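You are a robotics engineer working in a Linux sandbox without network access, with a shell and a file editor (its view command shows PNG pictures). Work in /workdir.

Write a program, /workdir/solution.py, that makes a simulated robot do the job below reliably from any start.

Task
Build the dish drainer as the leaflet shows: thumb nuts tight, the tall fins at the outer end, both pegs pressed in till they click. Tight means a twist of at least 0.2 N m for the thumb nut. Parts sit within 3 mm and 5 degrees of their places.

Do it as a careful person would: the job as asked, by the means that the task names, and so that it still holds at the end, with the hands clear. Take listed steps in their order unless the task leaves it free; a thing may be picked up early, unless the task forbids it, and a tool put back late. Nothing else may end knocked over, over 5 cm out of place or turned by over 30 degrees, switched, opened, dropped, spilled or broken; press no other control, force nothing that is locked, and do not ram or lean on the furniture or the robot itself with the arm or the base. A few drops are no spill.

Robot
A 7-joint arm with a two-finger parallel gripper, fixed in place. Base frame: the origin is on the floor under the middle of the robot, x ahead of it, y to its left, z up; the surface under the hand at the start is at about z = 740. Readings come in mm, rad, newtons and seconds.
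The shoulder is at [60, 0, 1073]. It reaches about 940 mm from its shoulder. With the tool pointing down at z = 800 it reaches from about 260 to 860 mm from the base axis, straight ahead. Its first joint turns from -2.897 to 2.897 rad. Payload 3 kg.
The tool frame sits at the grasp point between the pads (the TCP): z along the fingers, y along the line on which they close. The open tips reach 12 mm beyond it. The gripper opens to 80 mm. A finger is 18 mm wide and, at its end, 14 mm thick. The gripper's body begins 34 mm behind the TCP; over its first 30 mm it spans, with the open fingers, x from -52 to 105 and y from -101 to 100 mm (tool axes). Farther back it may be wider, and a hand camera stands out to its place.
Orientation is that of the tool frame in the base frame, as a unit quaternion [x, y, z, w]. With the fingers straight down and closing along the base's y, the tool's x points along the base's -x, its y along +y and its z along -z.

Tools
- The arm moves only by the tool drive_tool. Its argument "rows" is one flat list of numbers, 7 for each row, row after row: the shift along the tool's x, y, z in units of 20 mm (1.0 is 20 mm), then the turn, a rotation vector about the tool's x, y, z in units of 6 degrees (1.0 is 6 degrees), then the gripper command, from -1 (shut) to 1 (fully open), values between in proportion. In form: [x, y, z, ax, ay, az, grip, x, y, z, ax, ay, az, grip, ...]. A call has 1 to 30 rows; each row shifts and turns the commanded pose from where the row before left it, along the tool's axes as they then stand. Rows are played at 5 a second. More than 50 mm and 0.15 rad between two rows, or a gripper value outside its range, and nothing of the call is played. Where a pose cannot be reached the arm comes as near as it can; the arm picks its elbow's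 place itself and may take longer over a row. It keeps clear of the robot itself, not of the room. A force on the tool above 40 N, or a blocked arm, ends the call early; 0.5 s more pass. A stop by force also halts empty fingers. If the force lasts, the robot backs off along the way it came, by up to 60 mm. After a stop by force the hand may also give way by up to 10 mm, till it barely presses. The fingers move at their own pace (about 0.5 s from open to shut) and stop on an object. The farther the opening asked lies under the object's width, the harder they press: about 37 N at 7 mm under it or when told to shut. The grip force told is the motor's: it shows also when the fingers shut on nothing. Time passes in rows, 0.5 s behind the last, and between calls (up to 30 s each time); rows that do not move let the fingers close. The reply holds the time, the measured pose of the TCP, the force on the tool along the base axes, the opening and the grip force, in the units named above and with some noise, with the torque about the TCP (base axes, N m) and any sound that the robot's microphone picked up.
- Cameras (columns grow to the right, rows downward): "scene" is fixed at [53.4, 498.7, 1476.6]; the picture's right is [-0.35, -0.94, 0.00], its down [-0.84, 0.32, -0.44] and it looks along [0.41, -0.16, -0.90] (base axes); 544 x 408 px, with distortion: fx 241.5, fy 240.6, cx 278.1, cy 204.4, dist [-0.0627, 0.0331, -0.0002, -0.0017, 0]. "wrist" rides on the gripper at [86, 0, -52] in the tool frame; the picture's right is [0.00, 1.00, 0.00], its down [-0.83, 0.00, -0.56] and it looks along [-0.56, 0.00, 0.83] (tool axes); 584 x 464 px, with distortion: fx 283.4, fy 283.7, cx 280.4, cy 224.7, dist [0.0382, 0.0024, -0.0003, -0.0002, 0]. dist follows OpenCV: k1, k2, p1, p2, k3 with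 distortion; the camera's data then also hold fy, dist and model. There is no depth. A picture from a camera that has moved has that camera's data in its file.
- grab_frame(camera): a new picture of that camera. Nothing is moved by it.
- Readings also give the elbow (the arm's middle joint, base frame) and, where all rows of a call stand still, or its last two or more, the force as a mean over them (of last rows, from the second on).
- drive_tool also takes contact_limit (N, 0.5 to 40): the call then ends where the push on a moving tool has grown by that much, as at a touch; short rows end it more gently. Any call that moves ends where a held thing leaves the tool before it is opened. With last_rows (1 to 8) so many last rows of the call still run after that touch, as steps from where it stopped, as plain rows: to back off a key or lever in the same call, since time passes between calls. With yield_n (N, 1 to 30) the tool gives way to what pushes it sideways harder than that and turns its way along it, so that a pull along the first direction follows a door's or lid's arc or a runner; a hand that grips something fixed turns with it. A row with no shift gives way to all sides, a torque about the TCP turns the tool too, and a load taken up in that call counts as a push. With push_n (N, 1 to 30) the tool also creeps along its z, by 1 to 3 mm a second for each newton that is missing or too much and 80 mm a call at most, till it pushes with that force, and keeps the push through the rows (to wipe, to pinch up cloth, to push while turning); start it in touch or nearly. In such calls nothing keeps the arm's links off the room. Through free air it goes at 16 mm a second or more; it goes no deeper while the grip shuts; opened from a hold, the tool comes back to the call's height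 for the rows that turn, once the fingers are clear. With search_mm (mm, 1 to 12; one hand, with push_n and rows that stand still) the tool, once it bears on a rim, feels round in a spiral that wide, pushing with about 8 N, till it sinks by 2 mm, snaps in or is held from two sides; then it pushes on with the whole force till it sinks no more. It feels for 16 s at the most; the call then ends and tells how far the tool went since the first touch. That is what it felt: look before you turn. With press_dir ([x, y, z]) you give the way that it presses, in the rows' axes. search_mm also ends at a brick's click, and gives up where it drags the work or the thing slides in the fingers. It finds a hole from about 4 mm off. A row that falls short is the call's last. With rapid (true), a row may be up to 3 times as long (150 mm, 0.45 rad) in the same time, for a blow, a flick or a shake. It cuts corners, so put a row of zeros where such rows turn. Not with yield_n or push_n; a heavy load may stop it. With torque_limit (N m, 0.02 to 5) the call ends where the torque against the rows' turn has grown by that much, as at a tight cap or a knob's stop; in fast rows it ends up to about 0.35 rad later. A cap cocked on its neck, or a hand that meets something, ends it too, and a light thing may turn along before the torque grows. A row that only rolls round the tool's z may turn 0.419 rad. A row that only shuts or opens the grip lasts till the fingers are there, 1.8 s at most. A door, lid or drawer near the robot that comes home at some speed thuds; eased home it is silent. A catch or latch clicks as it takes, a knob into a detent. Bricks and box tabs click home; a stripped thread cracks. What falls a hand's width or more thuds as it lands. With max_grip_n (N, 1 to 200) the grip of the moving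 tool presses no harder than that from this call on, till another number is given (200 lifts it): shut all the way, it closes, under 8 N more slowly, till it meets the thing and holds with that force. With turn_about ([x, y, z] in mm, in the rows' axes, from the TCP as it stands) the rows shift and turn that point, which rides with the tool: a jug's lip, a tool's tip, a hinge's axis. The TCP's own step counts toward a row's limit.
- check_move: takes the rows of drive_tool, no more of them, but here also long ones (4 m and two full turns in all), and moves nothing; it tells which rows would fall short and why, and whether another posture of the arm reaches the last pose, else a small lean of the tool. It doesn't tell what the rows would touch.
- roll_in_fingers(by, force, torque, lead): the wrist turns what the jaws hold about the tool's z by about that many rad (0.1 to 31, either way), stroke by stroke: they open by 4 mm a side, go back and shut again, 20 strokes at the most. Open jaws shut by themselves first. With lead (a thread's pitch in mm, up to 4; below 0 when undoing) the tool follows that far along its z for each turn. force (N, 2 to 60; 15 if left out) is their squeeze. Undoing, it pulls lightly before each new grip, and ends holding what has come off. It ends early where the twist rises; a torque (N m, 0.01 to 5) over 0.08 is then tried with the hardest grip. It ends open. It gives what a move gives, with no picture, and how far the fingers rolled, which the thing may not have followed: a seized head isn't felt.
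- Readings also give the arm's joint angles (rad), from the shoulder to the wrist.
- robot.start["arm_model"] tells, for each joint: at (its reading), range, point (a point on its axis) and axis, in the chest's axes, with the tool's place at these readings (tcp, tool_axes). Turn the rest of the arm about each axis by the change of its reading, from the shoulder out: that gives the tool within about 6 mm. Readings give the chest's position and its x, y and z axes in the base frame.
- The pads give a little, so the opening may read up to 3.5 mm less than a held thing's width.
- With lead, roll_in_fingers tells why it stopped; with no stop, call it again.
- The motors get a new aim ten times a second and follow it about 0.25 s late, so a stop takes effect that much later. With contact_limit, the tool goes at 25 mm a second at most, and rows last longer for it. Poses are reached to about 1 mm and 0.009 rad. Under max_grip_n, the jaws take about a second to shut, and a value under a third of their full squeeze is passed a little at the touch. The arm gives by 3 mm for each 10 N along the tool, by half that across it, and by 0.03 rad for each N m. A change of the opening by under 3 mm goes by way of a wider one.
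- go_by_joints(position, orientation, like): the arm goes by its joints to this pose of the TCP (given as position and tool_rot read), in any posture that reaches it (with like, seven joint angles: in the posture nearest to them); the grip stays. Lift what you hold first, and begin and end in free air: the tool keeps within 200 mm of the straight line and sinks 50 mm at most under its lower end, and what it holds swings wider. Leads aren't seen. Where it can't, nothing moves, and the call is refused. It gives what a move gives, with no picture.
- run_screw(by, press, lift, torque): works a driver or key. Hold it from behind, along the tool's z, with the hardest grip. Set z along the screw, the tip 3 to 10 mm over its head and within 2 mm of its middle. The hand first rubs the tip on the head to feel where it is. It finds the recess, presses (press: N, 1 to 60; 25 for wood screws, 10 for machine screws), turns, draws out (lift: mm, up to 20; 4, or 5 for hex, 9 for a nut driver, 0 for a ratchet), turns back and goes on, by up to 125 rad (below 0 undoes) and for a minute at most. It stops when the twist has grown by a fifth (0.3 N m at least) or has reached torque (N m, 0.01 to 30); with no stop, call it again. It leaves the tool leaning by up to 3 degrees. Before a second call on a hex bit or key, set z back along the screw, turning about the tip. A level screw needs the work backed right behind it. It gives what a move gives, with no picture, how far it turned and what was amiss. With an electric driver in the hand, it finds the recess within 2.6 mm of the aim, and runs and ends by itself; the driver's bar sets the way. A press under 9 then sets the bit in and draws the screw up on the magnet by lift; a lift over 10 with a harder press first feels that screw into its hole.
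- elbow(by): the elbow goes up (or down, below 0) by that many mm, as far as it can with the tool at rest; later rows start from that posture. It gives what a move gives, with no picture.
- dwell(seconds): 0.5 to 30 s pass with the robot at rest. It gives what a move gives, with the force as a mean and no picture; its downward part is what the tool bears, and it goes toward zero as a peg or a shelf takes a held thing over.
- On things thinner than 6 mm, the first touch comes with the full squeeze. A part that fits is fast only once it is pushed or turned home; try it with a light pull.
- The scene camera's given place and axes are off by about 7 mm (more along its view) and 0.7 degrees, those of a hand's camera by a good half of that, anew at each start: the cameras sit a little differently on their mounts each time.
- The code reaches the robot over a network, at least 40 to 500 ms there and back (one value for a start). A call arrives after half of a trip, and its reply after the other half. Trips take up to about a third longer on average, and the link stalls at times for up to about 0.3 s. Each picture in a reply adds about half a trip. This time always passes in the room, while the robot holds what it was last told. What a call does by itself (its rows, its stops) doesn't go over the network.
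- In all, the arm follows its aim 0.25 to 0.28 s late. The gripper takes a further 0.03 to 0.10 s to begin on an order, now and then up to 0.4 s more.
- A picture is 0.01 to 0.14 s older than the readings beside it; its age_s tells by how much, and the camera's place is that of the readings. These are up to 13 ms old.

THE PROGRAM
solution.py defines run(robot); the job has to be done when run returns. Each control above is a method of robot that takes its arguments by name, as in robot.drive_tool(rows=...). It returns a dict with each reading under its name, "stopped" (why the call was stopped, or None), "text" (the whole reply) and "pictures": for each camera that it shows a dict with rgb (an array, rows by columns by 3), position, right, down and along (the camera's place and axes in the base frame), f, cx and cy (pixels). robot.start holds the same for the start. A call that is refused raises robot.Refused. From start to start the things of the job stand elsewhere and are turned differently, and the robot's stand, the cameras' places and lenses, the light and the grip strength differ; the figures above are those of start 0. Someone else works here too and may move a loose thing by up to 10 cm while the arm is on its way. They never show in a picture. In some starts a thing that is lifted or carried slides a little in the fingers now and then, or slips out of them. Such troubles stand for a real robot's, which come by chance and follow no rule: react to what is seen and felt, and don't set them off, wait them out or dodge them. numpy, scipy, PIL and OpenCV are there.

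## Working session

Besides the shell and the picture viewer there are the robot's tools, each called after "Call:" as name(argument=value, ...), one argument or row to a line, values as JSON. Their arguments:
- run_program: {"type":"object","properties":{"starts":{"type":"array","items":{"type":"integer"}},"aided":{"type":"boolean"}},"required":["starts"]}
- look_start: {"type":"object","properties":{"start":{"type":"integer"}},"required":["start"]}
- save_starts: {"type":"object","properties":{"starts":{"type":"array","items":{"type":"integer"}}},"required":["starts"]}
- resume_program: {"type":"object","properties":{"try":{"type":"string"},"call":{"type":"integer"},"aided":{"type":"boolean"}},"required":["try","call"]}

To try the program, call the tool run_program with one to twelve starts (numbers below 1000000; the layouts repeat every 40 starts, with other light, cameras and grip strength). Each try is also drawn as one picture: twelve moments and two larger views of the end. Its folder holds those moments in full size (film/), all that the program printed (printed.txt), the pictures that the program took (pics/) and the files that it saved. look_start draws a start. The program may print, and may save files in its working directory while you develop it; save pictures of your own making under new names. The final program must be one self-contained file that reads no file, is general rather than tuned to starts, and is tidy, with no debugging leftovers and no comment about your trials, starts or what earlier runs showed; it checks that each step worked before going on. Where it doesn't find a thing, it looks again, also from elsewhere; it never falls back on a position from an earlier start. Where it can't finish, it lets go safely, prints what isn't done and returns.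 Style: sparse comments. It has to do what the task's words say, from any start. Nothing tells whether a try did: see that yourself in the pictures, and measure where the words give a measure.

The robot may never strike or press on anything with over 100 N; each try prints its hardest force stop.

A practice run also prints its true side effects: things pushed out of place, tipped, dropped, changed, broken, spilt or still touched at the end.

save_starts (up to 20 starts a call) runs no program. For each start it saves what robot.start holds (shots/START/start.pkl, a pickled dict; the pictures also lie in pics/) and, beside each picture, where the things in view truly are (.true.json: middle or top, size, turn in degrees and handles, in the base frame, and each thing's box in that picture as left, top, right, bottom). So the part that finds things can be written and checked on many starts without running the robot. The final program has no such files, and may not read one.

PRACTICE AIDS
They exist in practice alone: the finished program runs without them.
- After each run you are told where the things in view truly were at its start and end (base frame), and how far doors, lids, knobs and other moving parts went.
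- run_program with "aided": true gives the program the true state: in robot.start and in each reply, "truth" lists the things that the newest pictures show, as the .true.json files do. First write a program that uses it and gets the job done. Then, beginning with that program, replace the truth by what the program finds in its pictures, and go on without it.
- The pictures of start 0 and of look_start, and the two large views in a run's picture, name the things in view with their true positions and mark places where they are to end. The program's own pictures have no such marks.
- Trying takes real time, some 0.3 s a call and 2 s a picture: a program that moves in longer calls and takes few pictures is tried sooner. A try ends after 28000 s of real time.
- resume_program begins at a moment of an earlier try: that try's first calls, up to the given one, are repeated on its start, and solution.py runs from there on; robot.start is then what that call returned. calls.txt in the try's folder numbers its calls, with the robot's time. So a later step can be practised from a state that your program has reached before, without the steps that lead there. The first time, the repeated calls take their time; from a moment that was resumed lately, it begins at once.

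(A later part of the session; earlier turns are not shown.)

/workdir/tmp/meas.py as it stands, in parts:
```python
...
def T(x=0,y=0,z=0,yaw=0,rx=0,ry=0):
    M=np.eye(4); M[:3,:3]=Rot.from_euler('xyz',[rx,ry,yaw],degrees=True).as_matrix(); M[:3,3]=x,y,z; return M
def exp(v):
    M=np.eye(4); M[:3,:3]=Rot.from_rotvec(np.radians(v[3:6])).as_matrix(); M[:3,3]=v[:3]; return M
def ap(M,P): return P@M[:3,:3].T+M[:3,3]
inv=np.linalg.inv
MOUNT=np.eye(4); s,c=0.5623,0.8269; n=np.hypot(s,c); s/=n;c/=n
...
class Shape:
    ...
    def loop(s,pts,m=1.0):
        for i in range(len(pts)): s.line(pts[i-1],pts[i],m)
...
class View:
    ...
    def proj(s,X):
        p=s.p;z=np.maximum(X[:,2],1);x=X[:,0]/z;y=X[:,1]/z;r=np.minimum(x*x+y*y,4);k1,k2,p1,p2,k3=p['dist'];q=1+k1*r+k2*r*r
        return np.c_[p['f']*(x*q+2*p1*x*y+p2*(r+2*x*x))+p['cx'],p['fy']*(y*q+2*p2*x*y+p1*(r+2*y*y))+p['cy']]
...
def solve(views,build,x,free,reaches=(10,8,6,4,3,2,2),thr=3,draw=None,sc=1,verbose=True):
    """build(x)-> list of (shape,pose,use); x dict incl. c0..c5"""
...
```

```bash
cd /workdir; cat tmp/meas.py; cat tmp/m_slab.py; cat tmp/m3.py; cat tmp/show.py
```

```text
import pickle,cv2,numpy as np,glob
from scipy.spatial.transform import Rotation as Rot
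np.set_printoptions(suppress=True,precision=3,linewidth=200)
def T(x=0,y=0,z=0,yaw=0,rx=0,ry=0):
    M=np.eye(4); M[:3,:3]=Rot.from_euler('xyz',[rx,ry,yaw],degrees=True).as_matrix(); M[:3,3]=x,y,z; return M
def exp(v):
    M=np.eye(4); M[:3,:3]=Rot.from_rotvec(np.radians(v[3:6])).as_matrix(); M[:3,3]=v[:3]; return M
def ap(M,P): return P@M[:3,:3].T+M[:3,3]
inv=np.linalg.inv
MOUNT=np.eye(4); s,c=0.5623,0.8269; n=np.hypot(s,c); s/=n;c/=n
MOUNT[:3,:3]=np.array([[0,1,0],[-c,0,-s],[-s,0,c]]).T; MOUNT[:3,3]=86.2,0,-52.3
COUNTS={}
class Shape:
    def __init__(s,name,step=4): s.P=[];s.D=[];s.solids=[];s.cyls=[];s.step=step;s.name=name;s.k=0;s.tag=[]
    def cnt(s,n):
        s.k+=1; return COUNTS.setdefault((s.name,s.k),n)
    def line(s,a,b,m=1.0):
        a,b=np.array(a,float),np.array(b,float);L=np.linalg.norm(b-a);d=(b-a)/L;n=s.cnt(max(1,int(round(L/s.step))))
        m=min(m,L/3);t=m+(L-2*m)*(np.arange(n)+.5)/n
        s.P.append(a+t[:,None]*d);s.D.append(np.tile(d,(n,1)))
    def loop(s,pts,m=1.0):
        for i in range(len(pts)): s.line(pts[i-1],pts[i],m)
    def circle(s,x,y,z,r,n=16):
        a=np.arange(n)*2*np.pi/n
        s.P.append(np.c_[x+r*np.cos(a),y+r*np.sin(a),z+0*a]);s.D.append(np.c_[-np.sin(a),np.cos(a),0*a])
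    def solid(s,x0,x1,y0,y1,z0,z1):
        s.solids.append((np.vstack([np.eye(3),-np.eye(3)]),np.array([x1,y1,z1,-x0,-y0,-z0],float)))
    def rect(s,x0,x1,y0,y1,z,m=1.0): s.loop([(x0,y0,z),(x1,y0,z),(x1,y1,z),(x0,y1,z)],m)
    def box(s,x0,x1,y0,y1,z0,z1,bottom=True,m=1.0):
        s.solid(x0,x1,y0,y1,z0,z1);s.rect(x0,x1,y0,y1,z1,m)
        if bottom:s.rect(x0,x1,y0,y1,z0,m)
    def cyl(s,x,y,r,z0,z1,n=5):
        s.cyls.append((x,y,r,z0,z1,n));a=np.arange(8)*np.pi/4;N=np.c_[np.cos(a),np.sin(a),0*a]
        s.solids.append((np.vstack([N,[0,0,1],[0,0,-1]]),np.r_[N@[x,y,0]+r*.92,z1,-z0]))
    def edges(s,eye):
        P,D=list(s.P),list(s.D)
        for x,y,r,z0,z1,n in s.cyls:
            d=eye[:2]-[x,y];b=np.arctan2(d[1],d[0]);h=np.arccos(min(1,r/np.hypot(*d)))
            for a in (b-h,b+h):
                z=z0+(z1-z0)*(np.arange(n)+.5)/n
                P.append(np.c_[np.full(n,x+r*np.cos(a)),np.full(n,y+r*np.sin(a)),z]);D.append(np.tile([0,0,1.],(n,1)))
        return np.vstack(P),np.vstack(D)
def blocked(P,eye,solids,grow):
    out=np.zeros(len(P),bool);d=eye-P
    for N,o in solids:
        num=o+grow-P@N.T;den=d@N.T
        with np.errstate(divide='ignore',invalid='ignore'): t=num/den
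        lo=np.maximum(np.where(den<0,t,-1).max(1),0);hi=np.minimum(np.where(den>=0,t,2).min(1),1)
        out|=lo<hi
    return out
def fingers(w):
    f=Shape('f')
    for sg in(1,-1):
        for y0,y1,z0,z1 in((0,15,-8,12),(7,22,-15,-6),(7,27,-45,-15)):
            a,b=sorted((sg*(w/2+y0),sg*(w/2+y1)));f.solid(-10,10,a,b,z0,z1)
    return f
class View:
    def __init__(s,f,mode='cam',lin=False):
        o=pickle.load(open(f,'rb'));p=s.p=o['pictures']['wrist'];s.f=f
        s.rgb=p['rgb'];im=p['rgb'].astype(np.float32)
        if lin: im=255*(im/255)**lin
        s.img=cv2.GaussianBlur(im,(0,0),0.7)
        C=np.eye(4);C[:3,:3]=Rot.from_matrix(np.column_stack([p['right'],p['down'],p['along']])).as_matrix();C[:3,3]=p['position']
        M=np.eye(4);M[:3,:3]=Rot.from_quat(o['tool_rot']).as_matrix();M[:3,3]=o['position']
        s.read=M; s.tool=M if mode=='tool' else C@inv(MOUNT);s.w=o['grip_width']
        if mode=='hyb': s.tool[:3,3]=M[:3,3]
        s.q=o['joint angles']
    def proj(s,X):
        p=s.p;z=np.maximum(X[:,2],1);x=X[:,0]/z;y=X[:,1]/z;r=np.minimum(x*x+y*y,4);k1,k2,p1,p2,k3=p['dist'];q=1+k1*r+k2*r*r
        return np.c_[p['f']*(x*q+2*p1*x*y+p2*(r+2*x*x))+p['cx'],p['fy']*(y*q+2*p2*x*y+p1*(r+2*y*y))+p['cy']]
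    def find(s,uv,n,reach):
        t=np.arange(-reach-1.5,reach+1.51,0.5);tan=np.c_[-n[:,1],n[:,0]];prof=0
        for k in(-1,0,1):
            q=(uv[:,None]+t[None,:,None]*n[:,None]+k*tan[:,None]).astype(np.float32)
            prof=prof+cv2.remap(s.img,q[...,0],q[...,1],cv2.INTER_CUBIC,borderMode=cv2.BORDER_REPLICATE)/3
        g=np.linalg.norm(prof[:,4:]-prof[:,:-4],axis=2)/2;t=t[2:-2]
        pk=(g[:,1:-1]>=g[:,:-2])&(g[:,1:-1]>g[:,2:])
        sc=np.where(pk,np.sqrt(g[:,1:-1])*np.exp(-.5*(t[1:-1]/(0.7*reach))**2),0);i=sc.argmax(1)+1;r=np.arange(len(uv))
        a,b,c=g[r,i-1],g[r,i],g[r,i+1]
        return t[i]+0.25*(a-c)/np.minimum(a-2*b+c,-1e-6),np.where(sc.max(1)>0,b,0)
def solve(views,build,x,free,reaches=(10,8,6,4,3,2,2),thr=3,draw=None,sc=1,verbose=True):
    """build(x)-> list of (shape,pose,use); x dict incl. c0..c5"""
    def cam(v,x): return v.tool@MOUNT@exp([x['c%d'%i] for i in range(6)])
    def pts(v,B,x):
        C=cam(v,x);out=[]
        for sh,M,use in B:
            if use:
                P,D=sh.edges(ap(inv(M),C[:3,3]));out.append((ap(M,P),D@M[:3,:3].T,len(out)))
        return np.vstack([o[0] for o in out]),np.vstack([o[1] for o in out]),C
    for reach in reaches:
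        B=build(x);A=[]
        for v in views:
            P,D,C=pts(v,B,x);X=ap(inv(C),P);uv=v.proj(X);d=v.proj(ap(inv(C),P+D*.5))-uv;L=np.linalg.norm(d,axis=1)
            n=np.c_[-d[:,1],d[:,0]]/np.maximum(L,1e-9)[:,None]
            ok=(X[:,2]>20)&(uv[:,0]>4)&(uv[:,0]<579)&(uv[:,1]>4)&(uv[:,1]<450)&(L*X[:,2]/283>0.12)
            for sh,M,use in B: Mi=inv(M);ok&=~blocked(ap(Mi,P),ap(Mi,C[:3,3]),sh.solids,-0.15 if use else 1)
            Mi=inv(v.tool);ok&=~blocked(ap(Mi,P),ap(Mi,C[:3,3]),fingers(v.w).solids,2)
            idx=np.where(ok)[0]
            if not len(idx): A.append((idx,np.zeros((0,2)),np.zeros((0,2)),np.zeros(0),np.zeros((0,2))));continue
            off,g=v.find(uv[idx],n[idx],reach);k=g>thr;allp=uv[idx];idx=idx[k]
            A.append((idx,uv[idx]+off[k,None]*n[idx],n[idx],np.minimum(g[k]/12,1),allp))
        def res(x):
            B=build(x);o=[]
            for v,(idx,q,n,w,_) in zip(views,A):
                P,D,C=pts(v,B,x);o.append(((v.proj(ap(inv(C),P[idx]))-q)*n).sum(1))
            return o
        w0=np.concatenate([a[3] for a in A]);r=np.concatenate(res(x))
        J=np.column_stack([(np.concatenate(res({**x,k:x[k]+0.01}))-r)/0.01 for k in free]);dx=np.zeros(len(free))
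        for it in range(12):
            e=r+J@dx;w=w0/(1+(e/max(0.4,reach/5))**2)**2
            H=J.T@(J*w[:,None])+1e-2*np.eye(len(free));dx=-np.linalg.solve(H,J.T@(w*r))
        x={**x,**{k:x[k]+d for k,d in zip(free,dx)}}
    rs=res(x);r=np.concatenate(rs)
    if verbose:
        sd=np.sqrt(np.diag(inv(H)))*0.4
        print('n',len(r),'med',np.median(abs(r)).round(3),'per view',np.array([np.median(abs(a)) if len(a) else 0 for a in rs]).round(2))
        print(' '.join(f'{k}={x[k]:.2f}({s:.2f})' for k,s in zip(free,sd)))
    if draw:
        for i,(v,a,e) in enumerate(zip(views,A,rs)):
            im=cv2.resize(v.rgb[:,:,::-1].copy(),None,fx=2,fy=2,interpolation=cv2.INTER_CUBIC)
            for p in a[4]: cv2.circle(im,tuple(np.round((p*2+.5)*16).astype(int)),16,(255,0,255),-1,cv2.LINE_AA,4)
            for p,ee in zip(a[1],e): cv2.circle(im,tuple(np.round((p*2+.5)*16).astype(int)),16,(0,255,0) if abs(ee)<.5 else (0,0,255),-1,cv2.LINE_AA,4)
            cv2.imwrite(f'tmp/{draw}{i}.png',im)
    return x
import sys; sys.path.insert(0,'tmp')
from meas import *
def slab(x):
    s=Shape('slab',5); h=x['h']
    s.box(-x['L']/2,x['L']/2,-x['W']/2,x['W']/2,-h,0,bottom=False)
    for sx in ('s0','s1'):
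        for sy in (1,-1): s.cyl(x[sx],sy*x['sy'],x['sr'],4,30)
    for k in ('k0','k1'): s.circle(x[k],x['ky'],x['kz'],x['kr']); s.circle(x[k],x['ky'],x['kz'],x['ki'],8)
    fx,fy,a,b,t,fh=[x[k] for k in 'fx fy fa fb ft fh'.split()]
    s.rect(fx-a,fx+a,fy-b,fy+b,fh,2); s.rect(fx-a-t,fx+a+t,fy-b-t,fy+b+t,fh,2)
    s.solid(fx-a-t,fx-a,fy-b-t,fy+b+t,0,fh);s.solid(fx+a,fx+a+t,fy-b-t,fy+b+t,0,fh);s.solid(fx-a,fx+a,fy-b-t,fy-b,0,fh);s.solid(fx-a,fx+a,fy+b,fy+b+t,0,fh)
    return s
def build(x): return [(slab(x),T(x['x'],x['y'],x['z'],x['yaw'],x['rx'],x['ry']),True)]
x0=dict(x=415,y=458,z=756,yaw=143,rx=0,ry=0,L=390,W=160,h=16,s0=-174,s1=32,sy=45,sr=3,k0=85,k1=160,ky=-42,kz=0,kr=8.2,ki=4,fx=124.5,fy=38,fa=51,fb=30,ft=5,fh=10,**{'c%d'%i:0 for i in range(6)})
C=['c%d'%i for i in range(6)]
if __name__=='__main__':
  for mode,lin in (('cam',0),('tool',0),('cam',2.2)):
    V=[View(f'runs/007_start0/c{i}.pkl',mode,lin) for i in range(15)]
    x=solve(V[:9],build,x0,C+['x','y','z','yaw'],reaches=(12,10,8,5),verbose=False)
    x=solve(V,build,x,[k for k in x if k not in('h',)],reaches=(5,4,3,2,2,2),draw='d' if mode=='cam' and not lin else None)
import sys; sys.path.insert(0,'tmp')
from meas import *
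xs=pickle.load(open('tmp/x_slab.pkl','rb')); cal={'c%d'%i:xs['c%d'%i] for i in range(6)}
R='runs/006_start0/'
def VV(*n): return [View(R+k+'.pkl','cam',1.5) for k in n]
def rail(x):
    s=Shape('rail',4);L,W,H,nw,nd,p=x['L']/2,x['W']/2,x['H'],x['nw']/2,x['nd'],x['p']
    xs=[-L]+[(i-2.5)*p+sg*nw for i in range(6) for sg in(-1,1)]+[L]
    s.solid(-L,L,-W,W,0,H-nd)
    for i in range(0,14,2): s.box(xs[i],xs[i+1],-W,W,H-nd,H,bottom=False)
    for i in range(1,13,2):
        for y in(-W,W):
            s.line((xs[i],y,H-nd),(xs[i+1],y,H-nd))
            for k in(0,1): s.line((xs[i+k],y,H-nd),(xs[i+k],y,H))
    for sg in(1,-1): s.circle(sg*x['hx'],0,H,x['hr'],12)
    return s
x=dict(x=400,y=175,z=740,yaw=127,L=228,W=20,H=22,nw=11,nd=10,p=26,hx=104,hr=3.5,**cal)
b=lambda x:[(rail(x),T(x['x'],x['y'],x['z'],x['yaw']),True)]
V=VV(*['rail%d'%i for i in range(6)],'peg1')
x=solve(V,b,x,['x','y','z','yaw'],reaches=(4,3),verbose=False); print('rail')
x=solve(V,b,x,'x y z yaw L W nw nd p hx hr'.split(),reaches=(4,3,2,2,2),draw='r')
def fin(x,H,name):
    s=Shape(name,4);t=x['t']/2;a=x['a'];bb=x['b'+name[0]]
    an=np.linspace(0,np.pi,25);prof=[(a*np.cos(k),H-bb+bb*np.sin(k)) for k in an]
    n0,n1,nd=x['ny']-x['nw']/2,x['ny']+x['nw']/2,x['nd']
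    full=prof+[(-a,0),(-n1,0),(-n1,nd),(-n0,nd),(-n0,0),(n0,0),(n0,nd),(n1,nd),(n1,0),(a,0)]
    for sg in(1,-1):
        for i in range(len(full)):
            if full[i-1][1]>0 or full[i][1]>0: s.line((sg*t,*full[i-1]),(sg*t,*full[i]))
    hull=np.array(prof[::1]+[(-a,nd),(a,nd)]);e=np.roll(hull,-1,0)-hull;N=np.c_[0*e[:,0],e[:,1],-e[:,0]];N/=np.linalg.norm(N,axis=1)[:,None]
    s.solids.append((np.vstack([N,[1,0,0],[-1,0,0]]),np.r_[(N[:,1:]*hull).sum(1),t,t]))
    return s
def b(x):
    M=T(x['x'],x['y'],x['z'],x['yaw']);o=[]
    for i,k in enumerate('tsstts'): o.append((fin(x,x['H'+k],k),M@T(x['f%d'%i],x['g%d'%i],8,0,0,x['l%d'%i]),True))
    s=Shape('rack',5);s.box(-x['RL']/2,x['RL']/2,-x['RW']/2,x['RW']/2,0,8,bottom=False);s.solid(-105,105,-20,20,0,24)
    return o+[(s,M,True)]
x=dict(x=181.8,y=737.8,z=740,yaw=-56.5,t=10,a=66,bt=33,bs=33,ny=45,nw=21.5,nd=10,Ht=95,Hs=62,RL=220,RW=136,**cal)
for i in range(6): x['f%d'%i]=(i-2.5)*34;x['g%d'%i]=0;x['l%d'%i]=0
V=VV('fin0','fin1','fin2','fin3','fin4');print('fins')
x=solve(V,b,x,'x y yaw RL RW'.split(),reaches=(8,6,4,3),verbose=False)
x=solve(V,b,x,'x y yaw RL RW t a bt bs ny nw nd Ht Hs'.split()+['f%d'%i for i in range(6)]+['l%d'%i for i in range(6)],reaches=(4,3,3,2,2),draw='f')
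def holder(x):
    s=Shape('hol',4);a,b,w,H,r=x['a'],x['b'],x['w'],x['H'],x['r']
    for k,d in enumerate((0,w)):
        s.line((-a+r,b-d,H),(a-r,b-d,H));s.line((-a+r,d-b,H),(a-r,d-b,H));s.line((a-d,r-b,H),(a-d,b-r,H));s.line((d-a,r-b,H),(d-a,b-r,H))
    a0,b0=x['a0'],x['b0']
    s.line((-a0+r,b0,0),(a0-r,b0,0));s.line((-a0+r,-b0,0),(a0-r,-b0,0));s.line((a0,r-b0,0),(a0,b0-r,0));s.line((-a0,r-b0,0),(-a0,b0-r,0))
    m=min(a,a0);n=min(b,b0)
    s.solid(-m,m,n-w,n,0,H);s.solid(-m,m,-n,w-n,0,H);s.solid(m-w,m,-n,n,0,H);s.solid(-m,w-m,-n,n,0,H)
    for sg in(1,-1):
        for q in(x['r0'],x['r1'],-x['r0'],-x['r1']): s.line((q,sg*x['ry'],45),(q,sg*x['ry'],72))
    return s
b=lambda x:[(holder(x),T(x['x'],x['y'],x['z'],x['yaw']),True)]
x=dict(x=776,y=243,z=740,yaw=-51,a=50,b=29,a0=50,b0=29,w=3,H=82,r=7,r0=3.5,r1=6.5,ry=22,**cal);V=VV('hol0','hol1','hol2','peg1','peg4','peg0');print('holder')
x=solve(V,b,x,'x y yaw'.split(),reaches=(4,3),verbose=False)
x=solve(V,b,x,'x y yaw a b a0 b0 w H r0 r1 ry'.split(),reaches=(3,3,2,2),draw='h')
def nut(x):
    s=Shape('nut');s.circle(0,0,x['H'],x['r'],24);s.circle(0,0,x['H'],x['hr'],12);s.cyl(0,0,x['r2'],3,13,3);return s
b=lambda x:[(nut(x),T(x['x'],x['y'],740),True),(nut(x),T(x['x2'],x['y2'],740),True)]
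x=dict(x=532,y=26,x2=577,y2=67,H=15,r=12,r2=12,hr=3,**cal);V=VV('nut0','nut1','nut2','rail3','rail4','rail5');print('nut')
x=solve(V,b,x,'x y x2 y2 H r r2 hr'.split(),reaches=(4,3,2,2),draw='n')
def stand(x):
    s=Shape('st',5);s.box(-x['L']/2,x['L']/2,-x['W']/2,x['W']/2,0,x['H'],bottom=False);s.solid(-70,-44,-25,25,0,36)
    d=Shape('div',4);d.box(-x['dt']/2,x['dt']/2,-x['dw']/2,x['dw']/2,0,x['dH'],bottom=False)
    for a in(1,-1):
        for c in (1,-1): d.line((a*x['dt']/2,c*x['dw']/2,22),(a*x['dt']/2,c*x['dw']/2,x['dH']))
    p=Shape('peg');p.cyl(0,0,x['pr'],20,90,14);p.cyl(0,0,x['cr'],104,114,4);p.circle(0,0,x['cz'],x['cr'],16)
    M=T(x['x'],x['y'],740,x['yaw'])
    return [(s,M,True),(d,M@T(x['dx'],0,18),True),(p,M@T(x['p0'],0,6),True),(p,M@T(x['p1'],0,6),True)]
x=dict(x=583,y=167,yaw=-51,L=170,W=64,H=18,dt=5,dw=50,dH=102,dx=-57,pr=7,cr=8.5,cz=102,p0=0,p1=56,**cal);V=VV(*['peg%d'%i for i in range(5)]);print('stand')
x=solve(V,stand,x,'x y yaw L W H dt dw dH dx pr cr cz p0 p1'.split(),reaches=(5,4,3,2,2),draw='p')
import os
ims=[]
for f,(cx,cy) in (('r5',(280,170)),('f3',(290,250)),('h1',(290,180)),('h2',(290,170)),('n0',(310,200)),('p3',(290,170))):
    ims.append(cv2.imread(f'tmp/{f}.png')[2*cy-260:2*cy+260,2*cx-280:2*cx+280][::-1,::-1])
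cv2.imwrite('tmp/v.png',np.vstack([np.hstack(ims[:3]),np.hstack(ims[3:])]))
import sys,pickle,cv2,numpy as np
# usage: show.py out cols scale files...
out,cols,sc=sys.argv[1],int(sys.argv[2]),float(sys.argv[3])
ims=[]
for f in sys.argv[4:]:
    if f.endswith('.pkl'):
        p=pickle.load(open(f,'rb'))['pictures']; im=p.get('wrist',p.get('scene'))['rgb'][:,:,::-1].copy()
    else: im=cv2.imread(f)
    if "FLIP" in __import__("os").environ: im=im[::-1,::-1].copy()
    im=cv2.resize(im,None,fx=sc,fy=sc,interpolation=cv2.INTER_CUBIC if sc>1 else cv2.INTER_AREA)
    cv2.putText(im,f.split('/')[-1][:-4],(3,16),0,0.55,(0,0,255),2)
    if ims: im=cv2.resize(im,ims[0].shape[1::-1])
    ims.append(im)
while len(ims)%cols: ims.append(np.zeros_like(ims[0]))
cv2.imwrite(out,np.vstack([np.hstack(ims[i:i+cols]) for i in range(0,len(ims),cols)]))
```

View /workdir/start0/pics/000_scene.png

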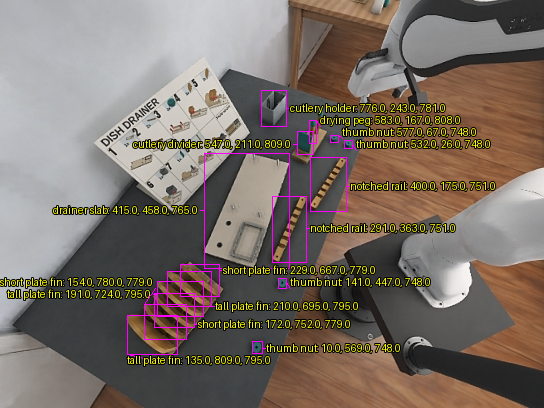

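```bash
cd /workdir; FLIP=1 python3 tmp/show.py tmp/v.png 3 0.9 runs/009_start0/v{0,1,2,3,4,5}.pkl; FLIP=1 python3 tmp/show.py tmp/v2.png 3 0.9 runs/009_start12/v{0,1,2,3,4,5}.pkl; cat shots/0/pics/*wrist*.true.json | head -c 1500; python3 -c "
import pickle
o=pickle.load(open('runs/009_start0/v3.pkl','rb'))
print(o.keys()); print(o['truth'][:3]); print({k:v for k,v in o['pictures']['wrist'].items() if k!='rgb'})
"
```

```text
{"time_s": 0.0, "things": [{"name": "drainer slab", "centre": [415.0, 458.0, 765.0], "size": [390.0, 160.0, 50.0], "yaw": 143.0, "tilt": 0, "foot_top_z": [740.0, 790.0], "box": [415, 23, 595, 239]}, {"name": "notched rail", "centre": [291.0, 363.0, 751.0], "size": [228.0, 20.0, 22.0], "yaw": 136.0, "tilt": 0, "foot_top_z": [740.0, 762.0], "box": [447, -26, 584, 74]}, {"name": "notched rail", "centre": [400.0, 175.0, 751.0], "size": [228.0, 20.0, 22.0], "yaw": 127.0, "tilt": 0, "foot_top_z": [740.0, 762.0], "box": [279, 7, 468, 158]}, {"name": "tall plate fin", "centre": [135.0, 809.0, 795.0], "size": [10.0, 132.0, 95.0], "yaw": -56.0, "tilt": 0, "foot_top_z": [748.0, 843.0]}, {"name": "tall plate fin", "centre": [191.0, 724.0, 795.0], "size": [10.0, 132.0, 95.0], "yaw": -56.0, "tilt": 0, "foot_top_z": [748.0, 843.0]}, {"name": "tall plate fin", "centre": [210.0, 695.0, 795.0], "size": [10.0, 132.0, 95.0], "yaw": -56.0, "tilt": 0, "foot_top_z": [748.0, 843.0]}, {"name": "short plate fin", "centre": [154.0, 780.0, 779.0], "size": [10.0, 132.0, 62.0], "yaw": -56.0, "tilt": 0, "foot_top_z": [748.0, 810.0]}, {"name": "short plate fin", "centre": [172.0, 752.0, 779.0], "size": [10.0, 132.0, 62.0], "yaw": -56.0, "tilt": 0, "foot_top_z": [748.0, 810.0]}, {"name": "short plate fin", "centre": [229.0, 667.0, 779.0], "size": [10.0, 132.0, 62.0], "yaw": -56.0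, "tilt": 0, "foot_top_z": [748.0, 810.0]}, {"name": "cutlery holder", "centre": [776.0, 243.0, 781.0], "size": [100.0, 58.0, 82.0]dict_keys(['stopped', 'text', 'time_s', 'position', 'tool_rot', 'force', 'torque', 'grip_width', 'grip_force', 'joint angles', 'elbow', "joints allow a turn about the tool's z of", 'chest position', 'chest axes', 'truth', 'pictures', 'taken'])
[{'name': 'drainer slab', 'centre': [415.0, 458.0, 765.0], 'size': [390.0, 160.0, 50.0], 'yaw': 143.0, 'tilt': 0, 'foot_top_z': [740.0, 790.0]}, {'name': 'notched rail', 'centre': [291.0, 363.0, 751.0], 'size': [228.0, 20.0, 22.0], 'yaw': 136.0, 'tilt': 0, 'foot_top_z': [740.0, 762.0]}, {'name': 'notched rail', 'centre': [400.0, 175.0, 751.0], 'size': [228.0, 20.0, 22.0], 'yaw': 127.0, 'tilt': 0, 'foot_top_z': [740.0, 762.0]}]
{'position': array([ 343.7,  229. , 1156.5]), 'right': array([-0.6286,  0.7777,  0.0057]), 'down': array([0.7104, 0.5713, 0.411 ]), 'along': array([ 0.3163,  0.2624, -0.9116]), 'f': 283.4, 'cx': 280.4, 'cy': 224.7, 'fy': 283.7, 'dist': array([ 0.0382,  0.0024, -0.0003, -0.0002,  0.    ]), 'model': 'radial', 'age_s': 0.038}
```

View /workdir/tmp/v.png

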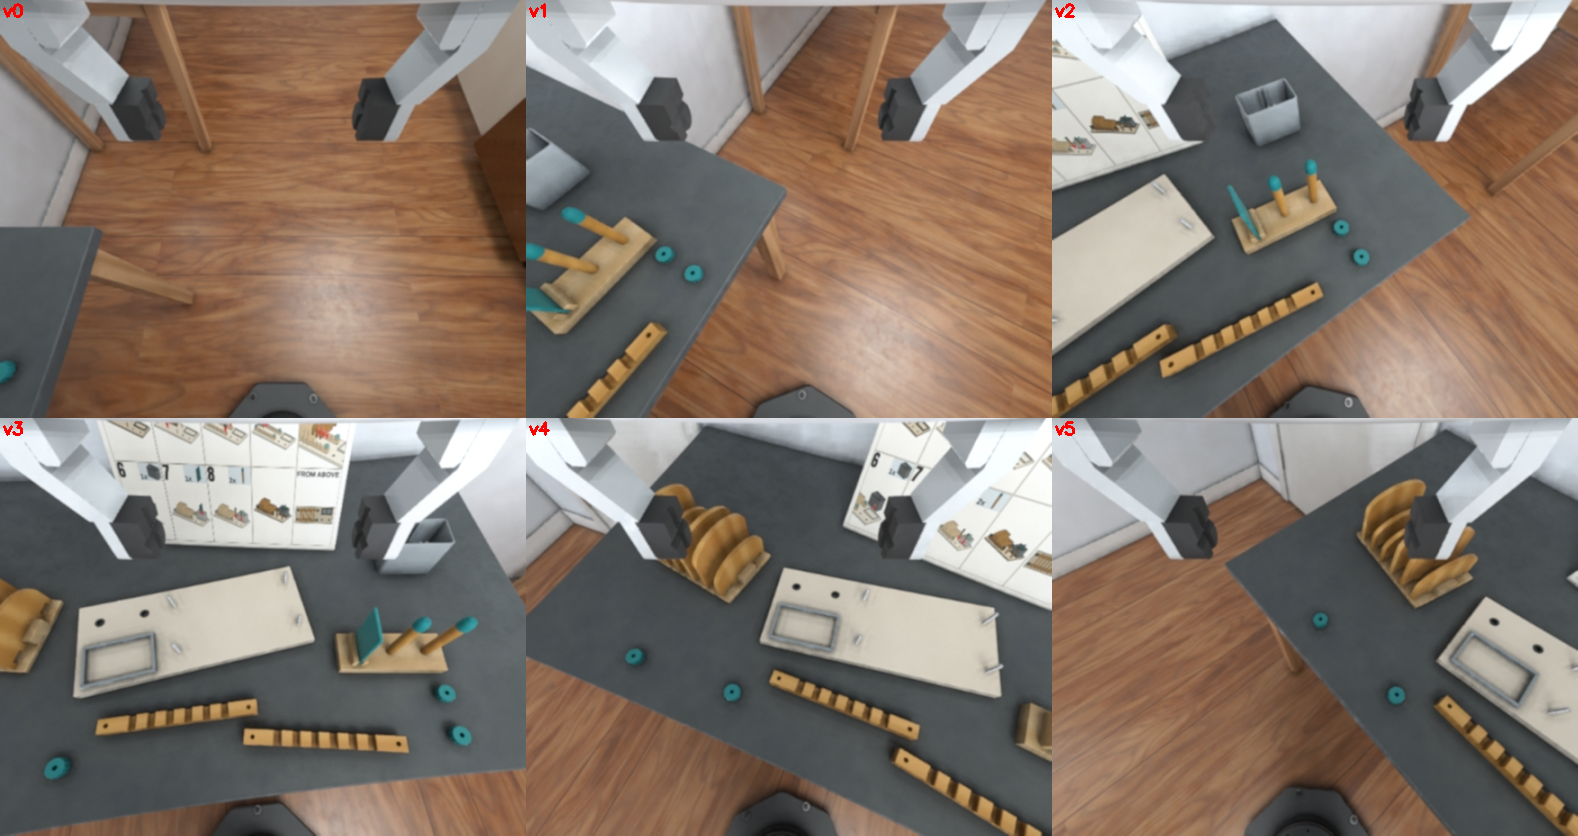

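View /workdir/tmp/v2.png

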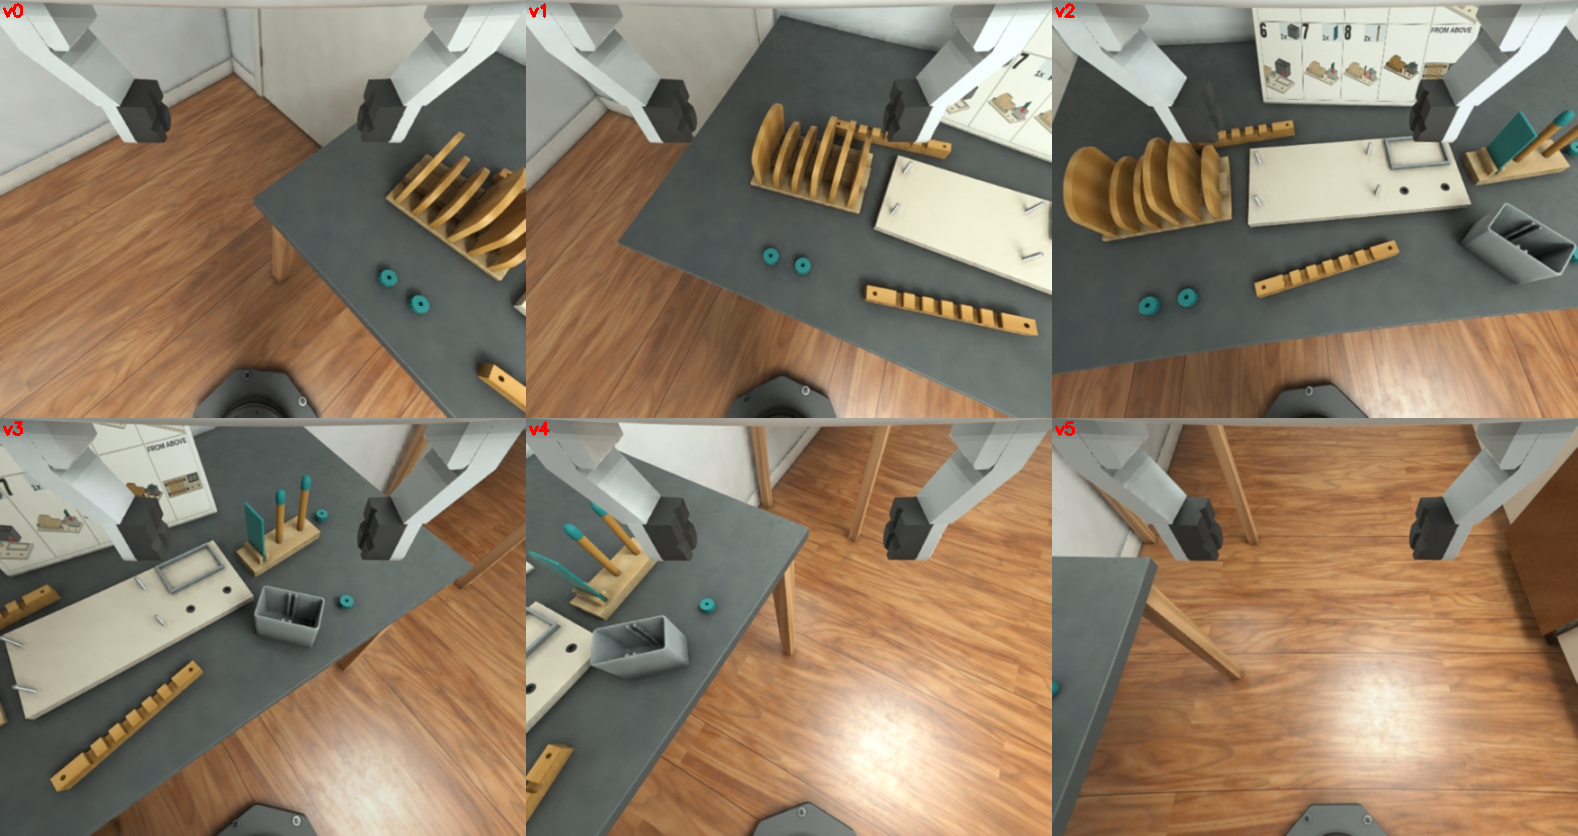

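```bash
cd /workdir; cat > tmp/q1.py <<'E'
import sys; sys.path.insert(0,'tmp')
from meas import *
import json
for s in (0,1,3,4,8,10,12,22,24,30,32,38):
    A=[];b=[];Rs=[]
    for n in 'v0 v1 v2 v3 v4 v5 c0 c1 c2 c3'.split():
        o=pickle.load(open(f'runs/009_start{s}/{n}.pkl','rb'));p=o['pictures']['wrist']
        R=Rot.from_quat(o['tool_rot']).as_matrix()
        A.append(np.c_[R,-np.eye(3)]);b.append(p['position']-np.array(o['position']))
        Rs.append(R.T@np.column_stack([p['right'],p['down'],p['along']]))
    x,res,_,_=np.linalg.lstsq(np.vstack(A),np.concatenate(b),rcond=None)
    print(s,x,np.sqrt(res/30),Rot.from_matrix(MOUNT[:3,:3].T@np.mean(Rs,0)).as_rotvec(degrees=True))
for s in range(0,40):
    for f in glob.glob(f'shots/{s}/pics/*.true.json'):
        for t in json.load(open(f))['things']:
            if 'leaf' in t['name'] or 'holder' in t['name'] and 'cut' not in t['name']: print(s,t)
o=pickle.load(open('shots/0/start.pkl','rb'));print(o['arm_model'])
E
python3 tmp/q1.py | cut -c1-900 | head -60; grep -h -i leaflet -r runs/009_start*/*.txt | head -5 | cut -c1-400; ls runs/009_start0
```

```text
0 [ 86.474  -0.053 -52.06   -0.243   1.099  -0.479] [0.192] [-0.019  0.027  0.047]
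1 [ 86.547  -0.216 -51.978  -0.536   1.005  -0.695] [0.243] [ 0.009  0.03  -0.047]
3 [ 86.446  -0.014 -51.658  -1.425   1.     -0.909] [0.194] [ 0.022 -0.003 -0.027]
4 [ 86.4     0.03  -51.992  -0.988  -0.981  -0.659] [0.208] [-0.054  0.045  0.03 ]
8 [ 86.251  -0.193 -51.589  -0.923   0.532  -1.001] [0.274] [-0.055  0.04  -0.033]
10 [ 86.498   0.012 -52.112   0.16    1.315  -0.574] [0.226] [-0.053 -0.034 -0.008]
12 [ 86.303   0.163 -51.695   1.245  -0.182  -0.971] [0.301] [ 0.002 -0.097  0.132]
22 [ 86.507  -0.136 -52.123  -0.888  -0.866  -0.371] [0.22] [-0.05  -0.005  0.042]
24 [ 86.453  -0.065 -52.      0.299  -1.484  -0.614] [0.16] [-0.033 -0.075  0.016]
30 [ 86.45   -0.109 -51.605  -1.558  -0.526  -0.992] [0.171] [0.037 0.003 0.07 ]
32 [ 86.407   0.007 -52.02    0.847  -0.664  -0.56 ] [0.283] [-0.006 -0.005 -0.022]
38 [ 86.456   0.099 -51.561  -0.446   1.195  -1.075] [0.229] [ 0.025 -0.005 -0.012]
35 {'name': 'peg holder', 'centre': [508.0, -212.0, 758.0], 'size': [170.0, 64.0, 36.0], 'yaw': -102.0, 'tilt': 0, 'foot_top_z': [740.0, 776.0], 'box': [162, 123, 313, 204]}
35 {'name': 'peg holder', 'centre': [508.0, -212.0, 758.0], 'size': [170.0, 64.0, 36.0], 'yaw': -102.0, 'tilt': 0, 'foot_top_z': [740.0, 776.0], 'box': [350, 238, 382, 277]}
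{'at': [0.2131, -0.53285, 0.01484, 2.59181, 0.00855, 1.08298, 0.22183], 'range': [[-2.86234, 2.86234], [-1.72788, 1.72788], [-2.86234, 2.86234], [0.10472, 3.03687], [-2.86234, 2.86234], [-0.57596, 3.12414], [-3.64774, 2.07694]], 'point': [[60.0, 0.0, 0.0], [60.0, 0.0, 0.0], [-96.9, -33.9, 272.2], [-27.7, -17.7, 314.1], [340.7, 66.1, 206.9], [340.7, 66.1, 206.9], [426.6, 85.4, 99.8]], 'axis': [[0.0, 0.0, 1.0], [-0.2114, 0.9774, 0.0], [-0.4965, -0.1074, 0.8614], [-0.2238, 0.9746, -0.0075], [0.8616, 0.1943, -0.469], [-0.22, 0.9755, 0.0], [-0.0003, -0.0001, -1.0]], 'slides': [False, False, False, False, False, False, False], 'tcp': [426.5, 85.4, -0.2], 'tool_axes': [[-1.0, 0.0001, 0.0003], [0.0001, 1.0, -0.0001], [-0.0003, -0.0001, -1.0]]}
c0.pkl
c1.pkl
c2.pkl
c3.pkl
calls.txt
film
film.png
pics
printed.txt
solution.py
v0.pkl
v1.pkl
v2.pkl
v3.pkl
v4.pkl
v5.pkl
```

```bash
cd /workdir; ls runs/006_start0/*.pkl | tr '\n' ' '; FLIP=1 python3 tmp/show.py tmp/v.png 3 0.9 runs/006_start0/leaf*.pkl runs/009_start0/c{0,1,2,3}.pkl
```

```text
runs/006_start0/fin0.pkl runs/006_start0/fin1.pkl runs/006_start0/fin2.pkl runs/006_start0/fin3.pkl runs/006_start0/fin4.pkl runs/006_start0/hol0.pkl runs/006_start0/hol1.pkl runs/006_start0/hol2.pkl runs/006_start0/leaf0.pkl runs/006_start0/leaf1.pkl runs/006_start0/leaf2.pkl runs/006_start0/leaf3.pkl runs/006_start0/leaf4.pkl runs/006_start0/leaf5.pkl runs/006_start0/nut0.pkl runs/006_start0/nut1.pkl runs/006_start0/nut2.pkl runs/006_start0/peg0.pkl runs/006_start0/peg1.pkl runs/006_start0/peg2.pkl runs/006_start0/peg3.pkl runs/006_start0/peg4.pkl runs/006_start0/rail0.pkl runs/006_start0/rail1.pkl runs/006_start0/rail2.pkl runs/006_start0/rail3.pkl runs/006_start0/rail4.pkl runs/006_start0/rail5.pkl 
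```

View /workdir/tmp/v.png

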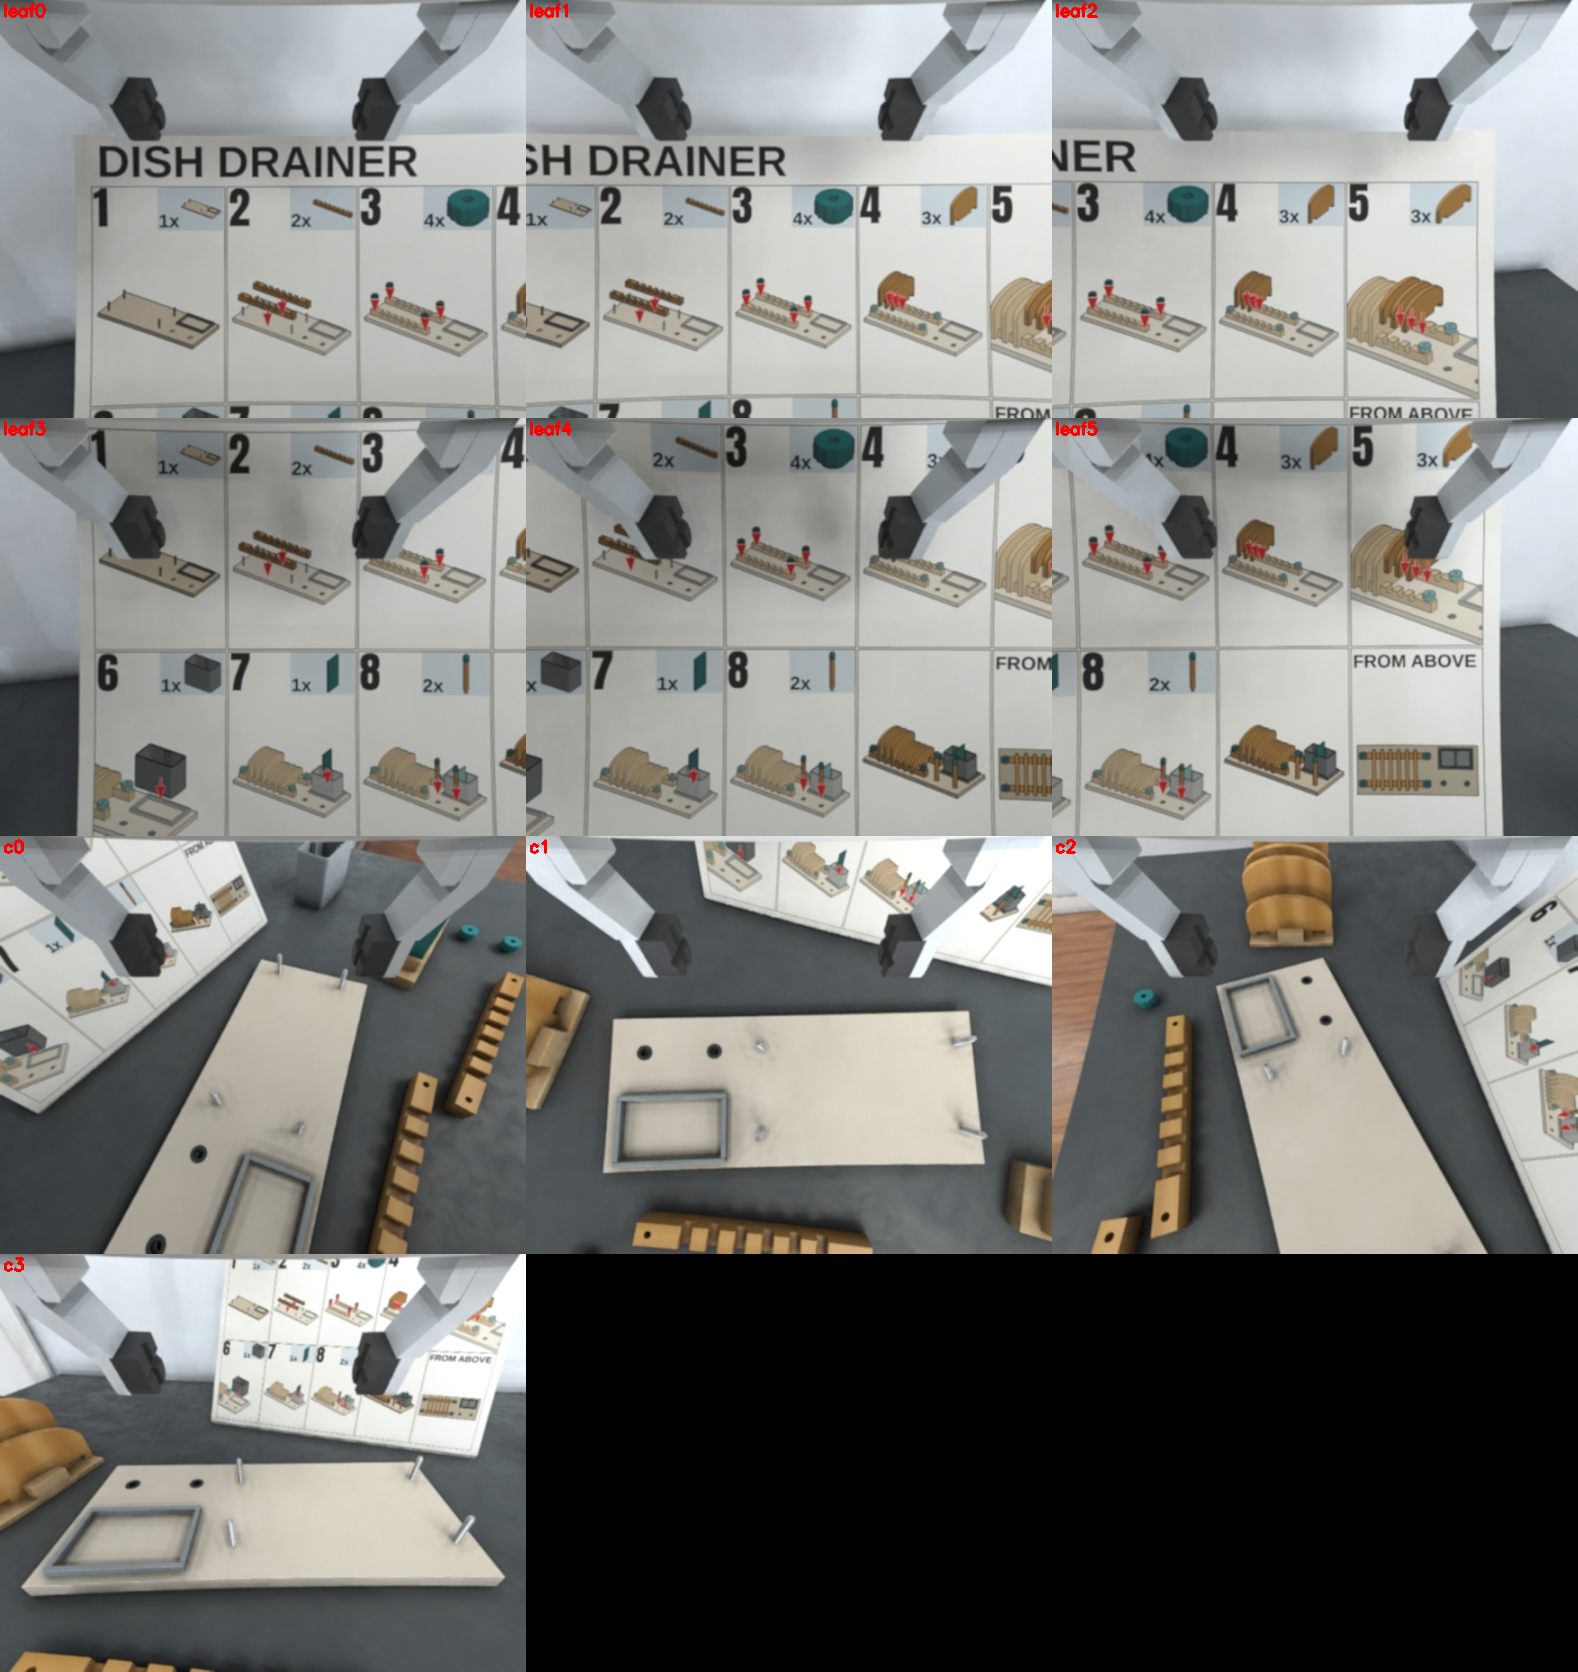

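```bash
cd /workdir; cat > tmp/q2.py <<'E'
import sys; sys.path.insert(0,'tmp')
from meas import *
from scipy.optimize import least_squares
xs=pickle.load(open('tmp/x_slab.pkl','rb')); cal={'c%d'%i:xs['c%d'%i] for i in range(6)}
V={n:View(f'runs/006_start0/{n}.pkl','cam',1.5) for n in ['leaf%d'%i for i in range(6)]}
V.update({n:View(f'runs/009_start0/{n}.pkl','cam',1.5) for n in 'c0 c1 c2 c3 v2 v3 v4'.split()})
def px(u,v): return np.array([583-u/.9,463-v/.9])
obs=[('leaf0',(1,1),px(74,136)),('leaf2',(-1,1),px(443,130)),('c0',(1,0),px(40,277)),('c3',(1,0),px(211,167)),('c0',(-1,0),px(268,86)),('c3',(-1,0),px(478,202)),('c1',(1,0),px(178,62)),('c2',(1,0),px(387,142))]
def M(x): return T(x['x'],x['y'],x['z'],x['yaw'])@T(ry=x['lean'])
keys='x y z yaw lean W L'.split()
def res(p):
    x=dict(zip(keys,p));o=[]
    for n,(a,b),uv in obs:
        v=V[n];C=v.tool@MOUNT@exp([cal['c%d'%i] for i in range(6)])
        o+=list(v.proj(ap(inv(C),ap(M(x),np.array([[0,a*x['W']/2,b*x['L']]]))))[0]-uv)
    return o
r=least_squares(res,[600,540,742,36,30,400,300]);print(r.x,np.array(r.fun).round(1))
x={**dict(zip(keys,r.x)),**cal}
def b(x):
    s=Shape('leaf',8);W,L=x['W']/2,x['L'];s.loop([(0,-W,0),(0,W,0),(0,W,L),(0,-W,L)]);return [(s,M(x),True)]
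x=solve(list(V.values()),b,x,keys,reaches=(4,3,2,2))
print(ap(M(x),np.array([[0,0,x['L']/2],[0,0,x['L']]])))
E
python3 tmp/q2.py
```

```text
[595.587 531.436 745.379  36.215  30.12  420.329 300.528] [-0.1  0.7 -0.2 -0.7  1.3  0.1  0.4  0.3  0.3  1.7  0.8 -0.3 -0.8 -0.6  1.4 -1.3]
n 569 med 0.216 per view [0.24 0.1  0.24 0.27 0.   0.1  0.2  0.52 0.19 0.66 0.08 0.1  0.16]
x=595.69(0.13) y=533.02(0.11) z=743.97(0.19) yaw=35.97(0.02) lean=30.08(0.04) W=422.06(0.28) L=302.19(0.15)
[[ 656.982  577.499  874.719]
 [ 718.272  621.982 1005.467]]
```

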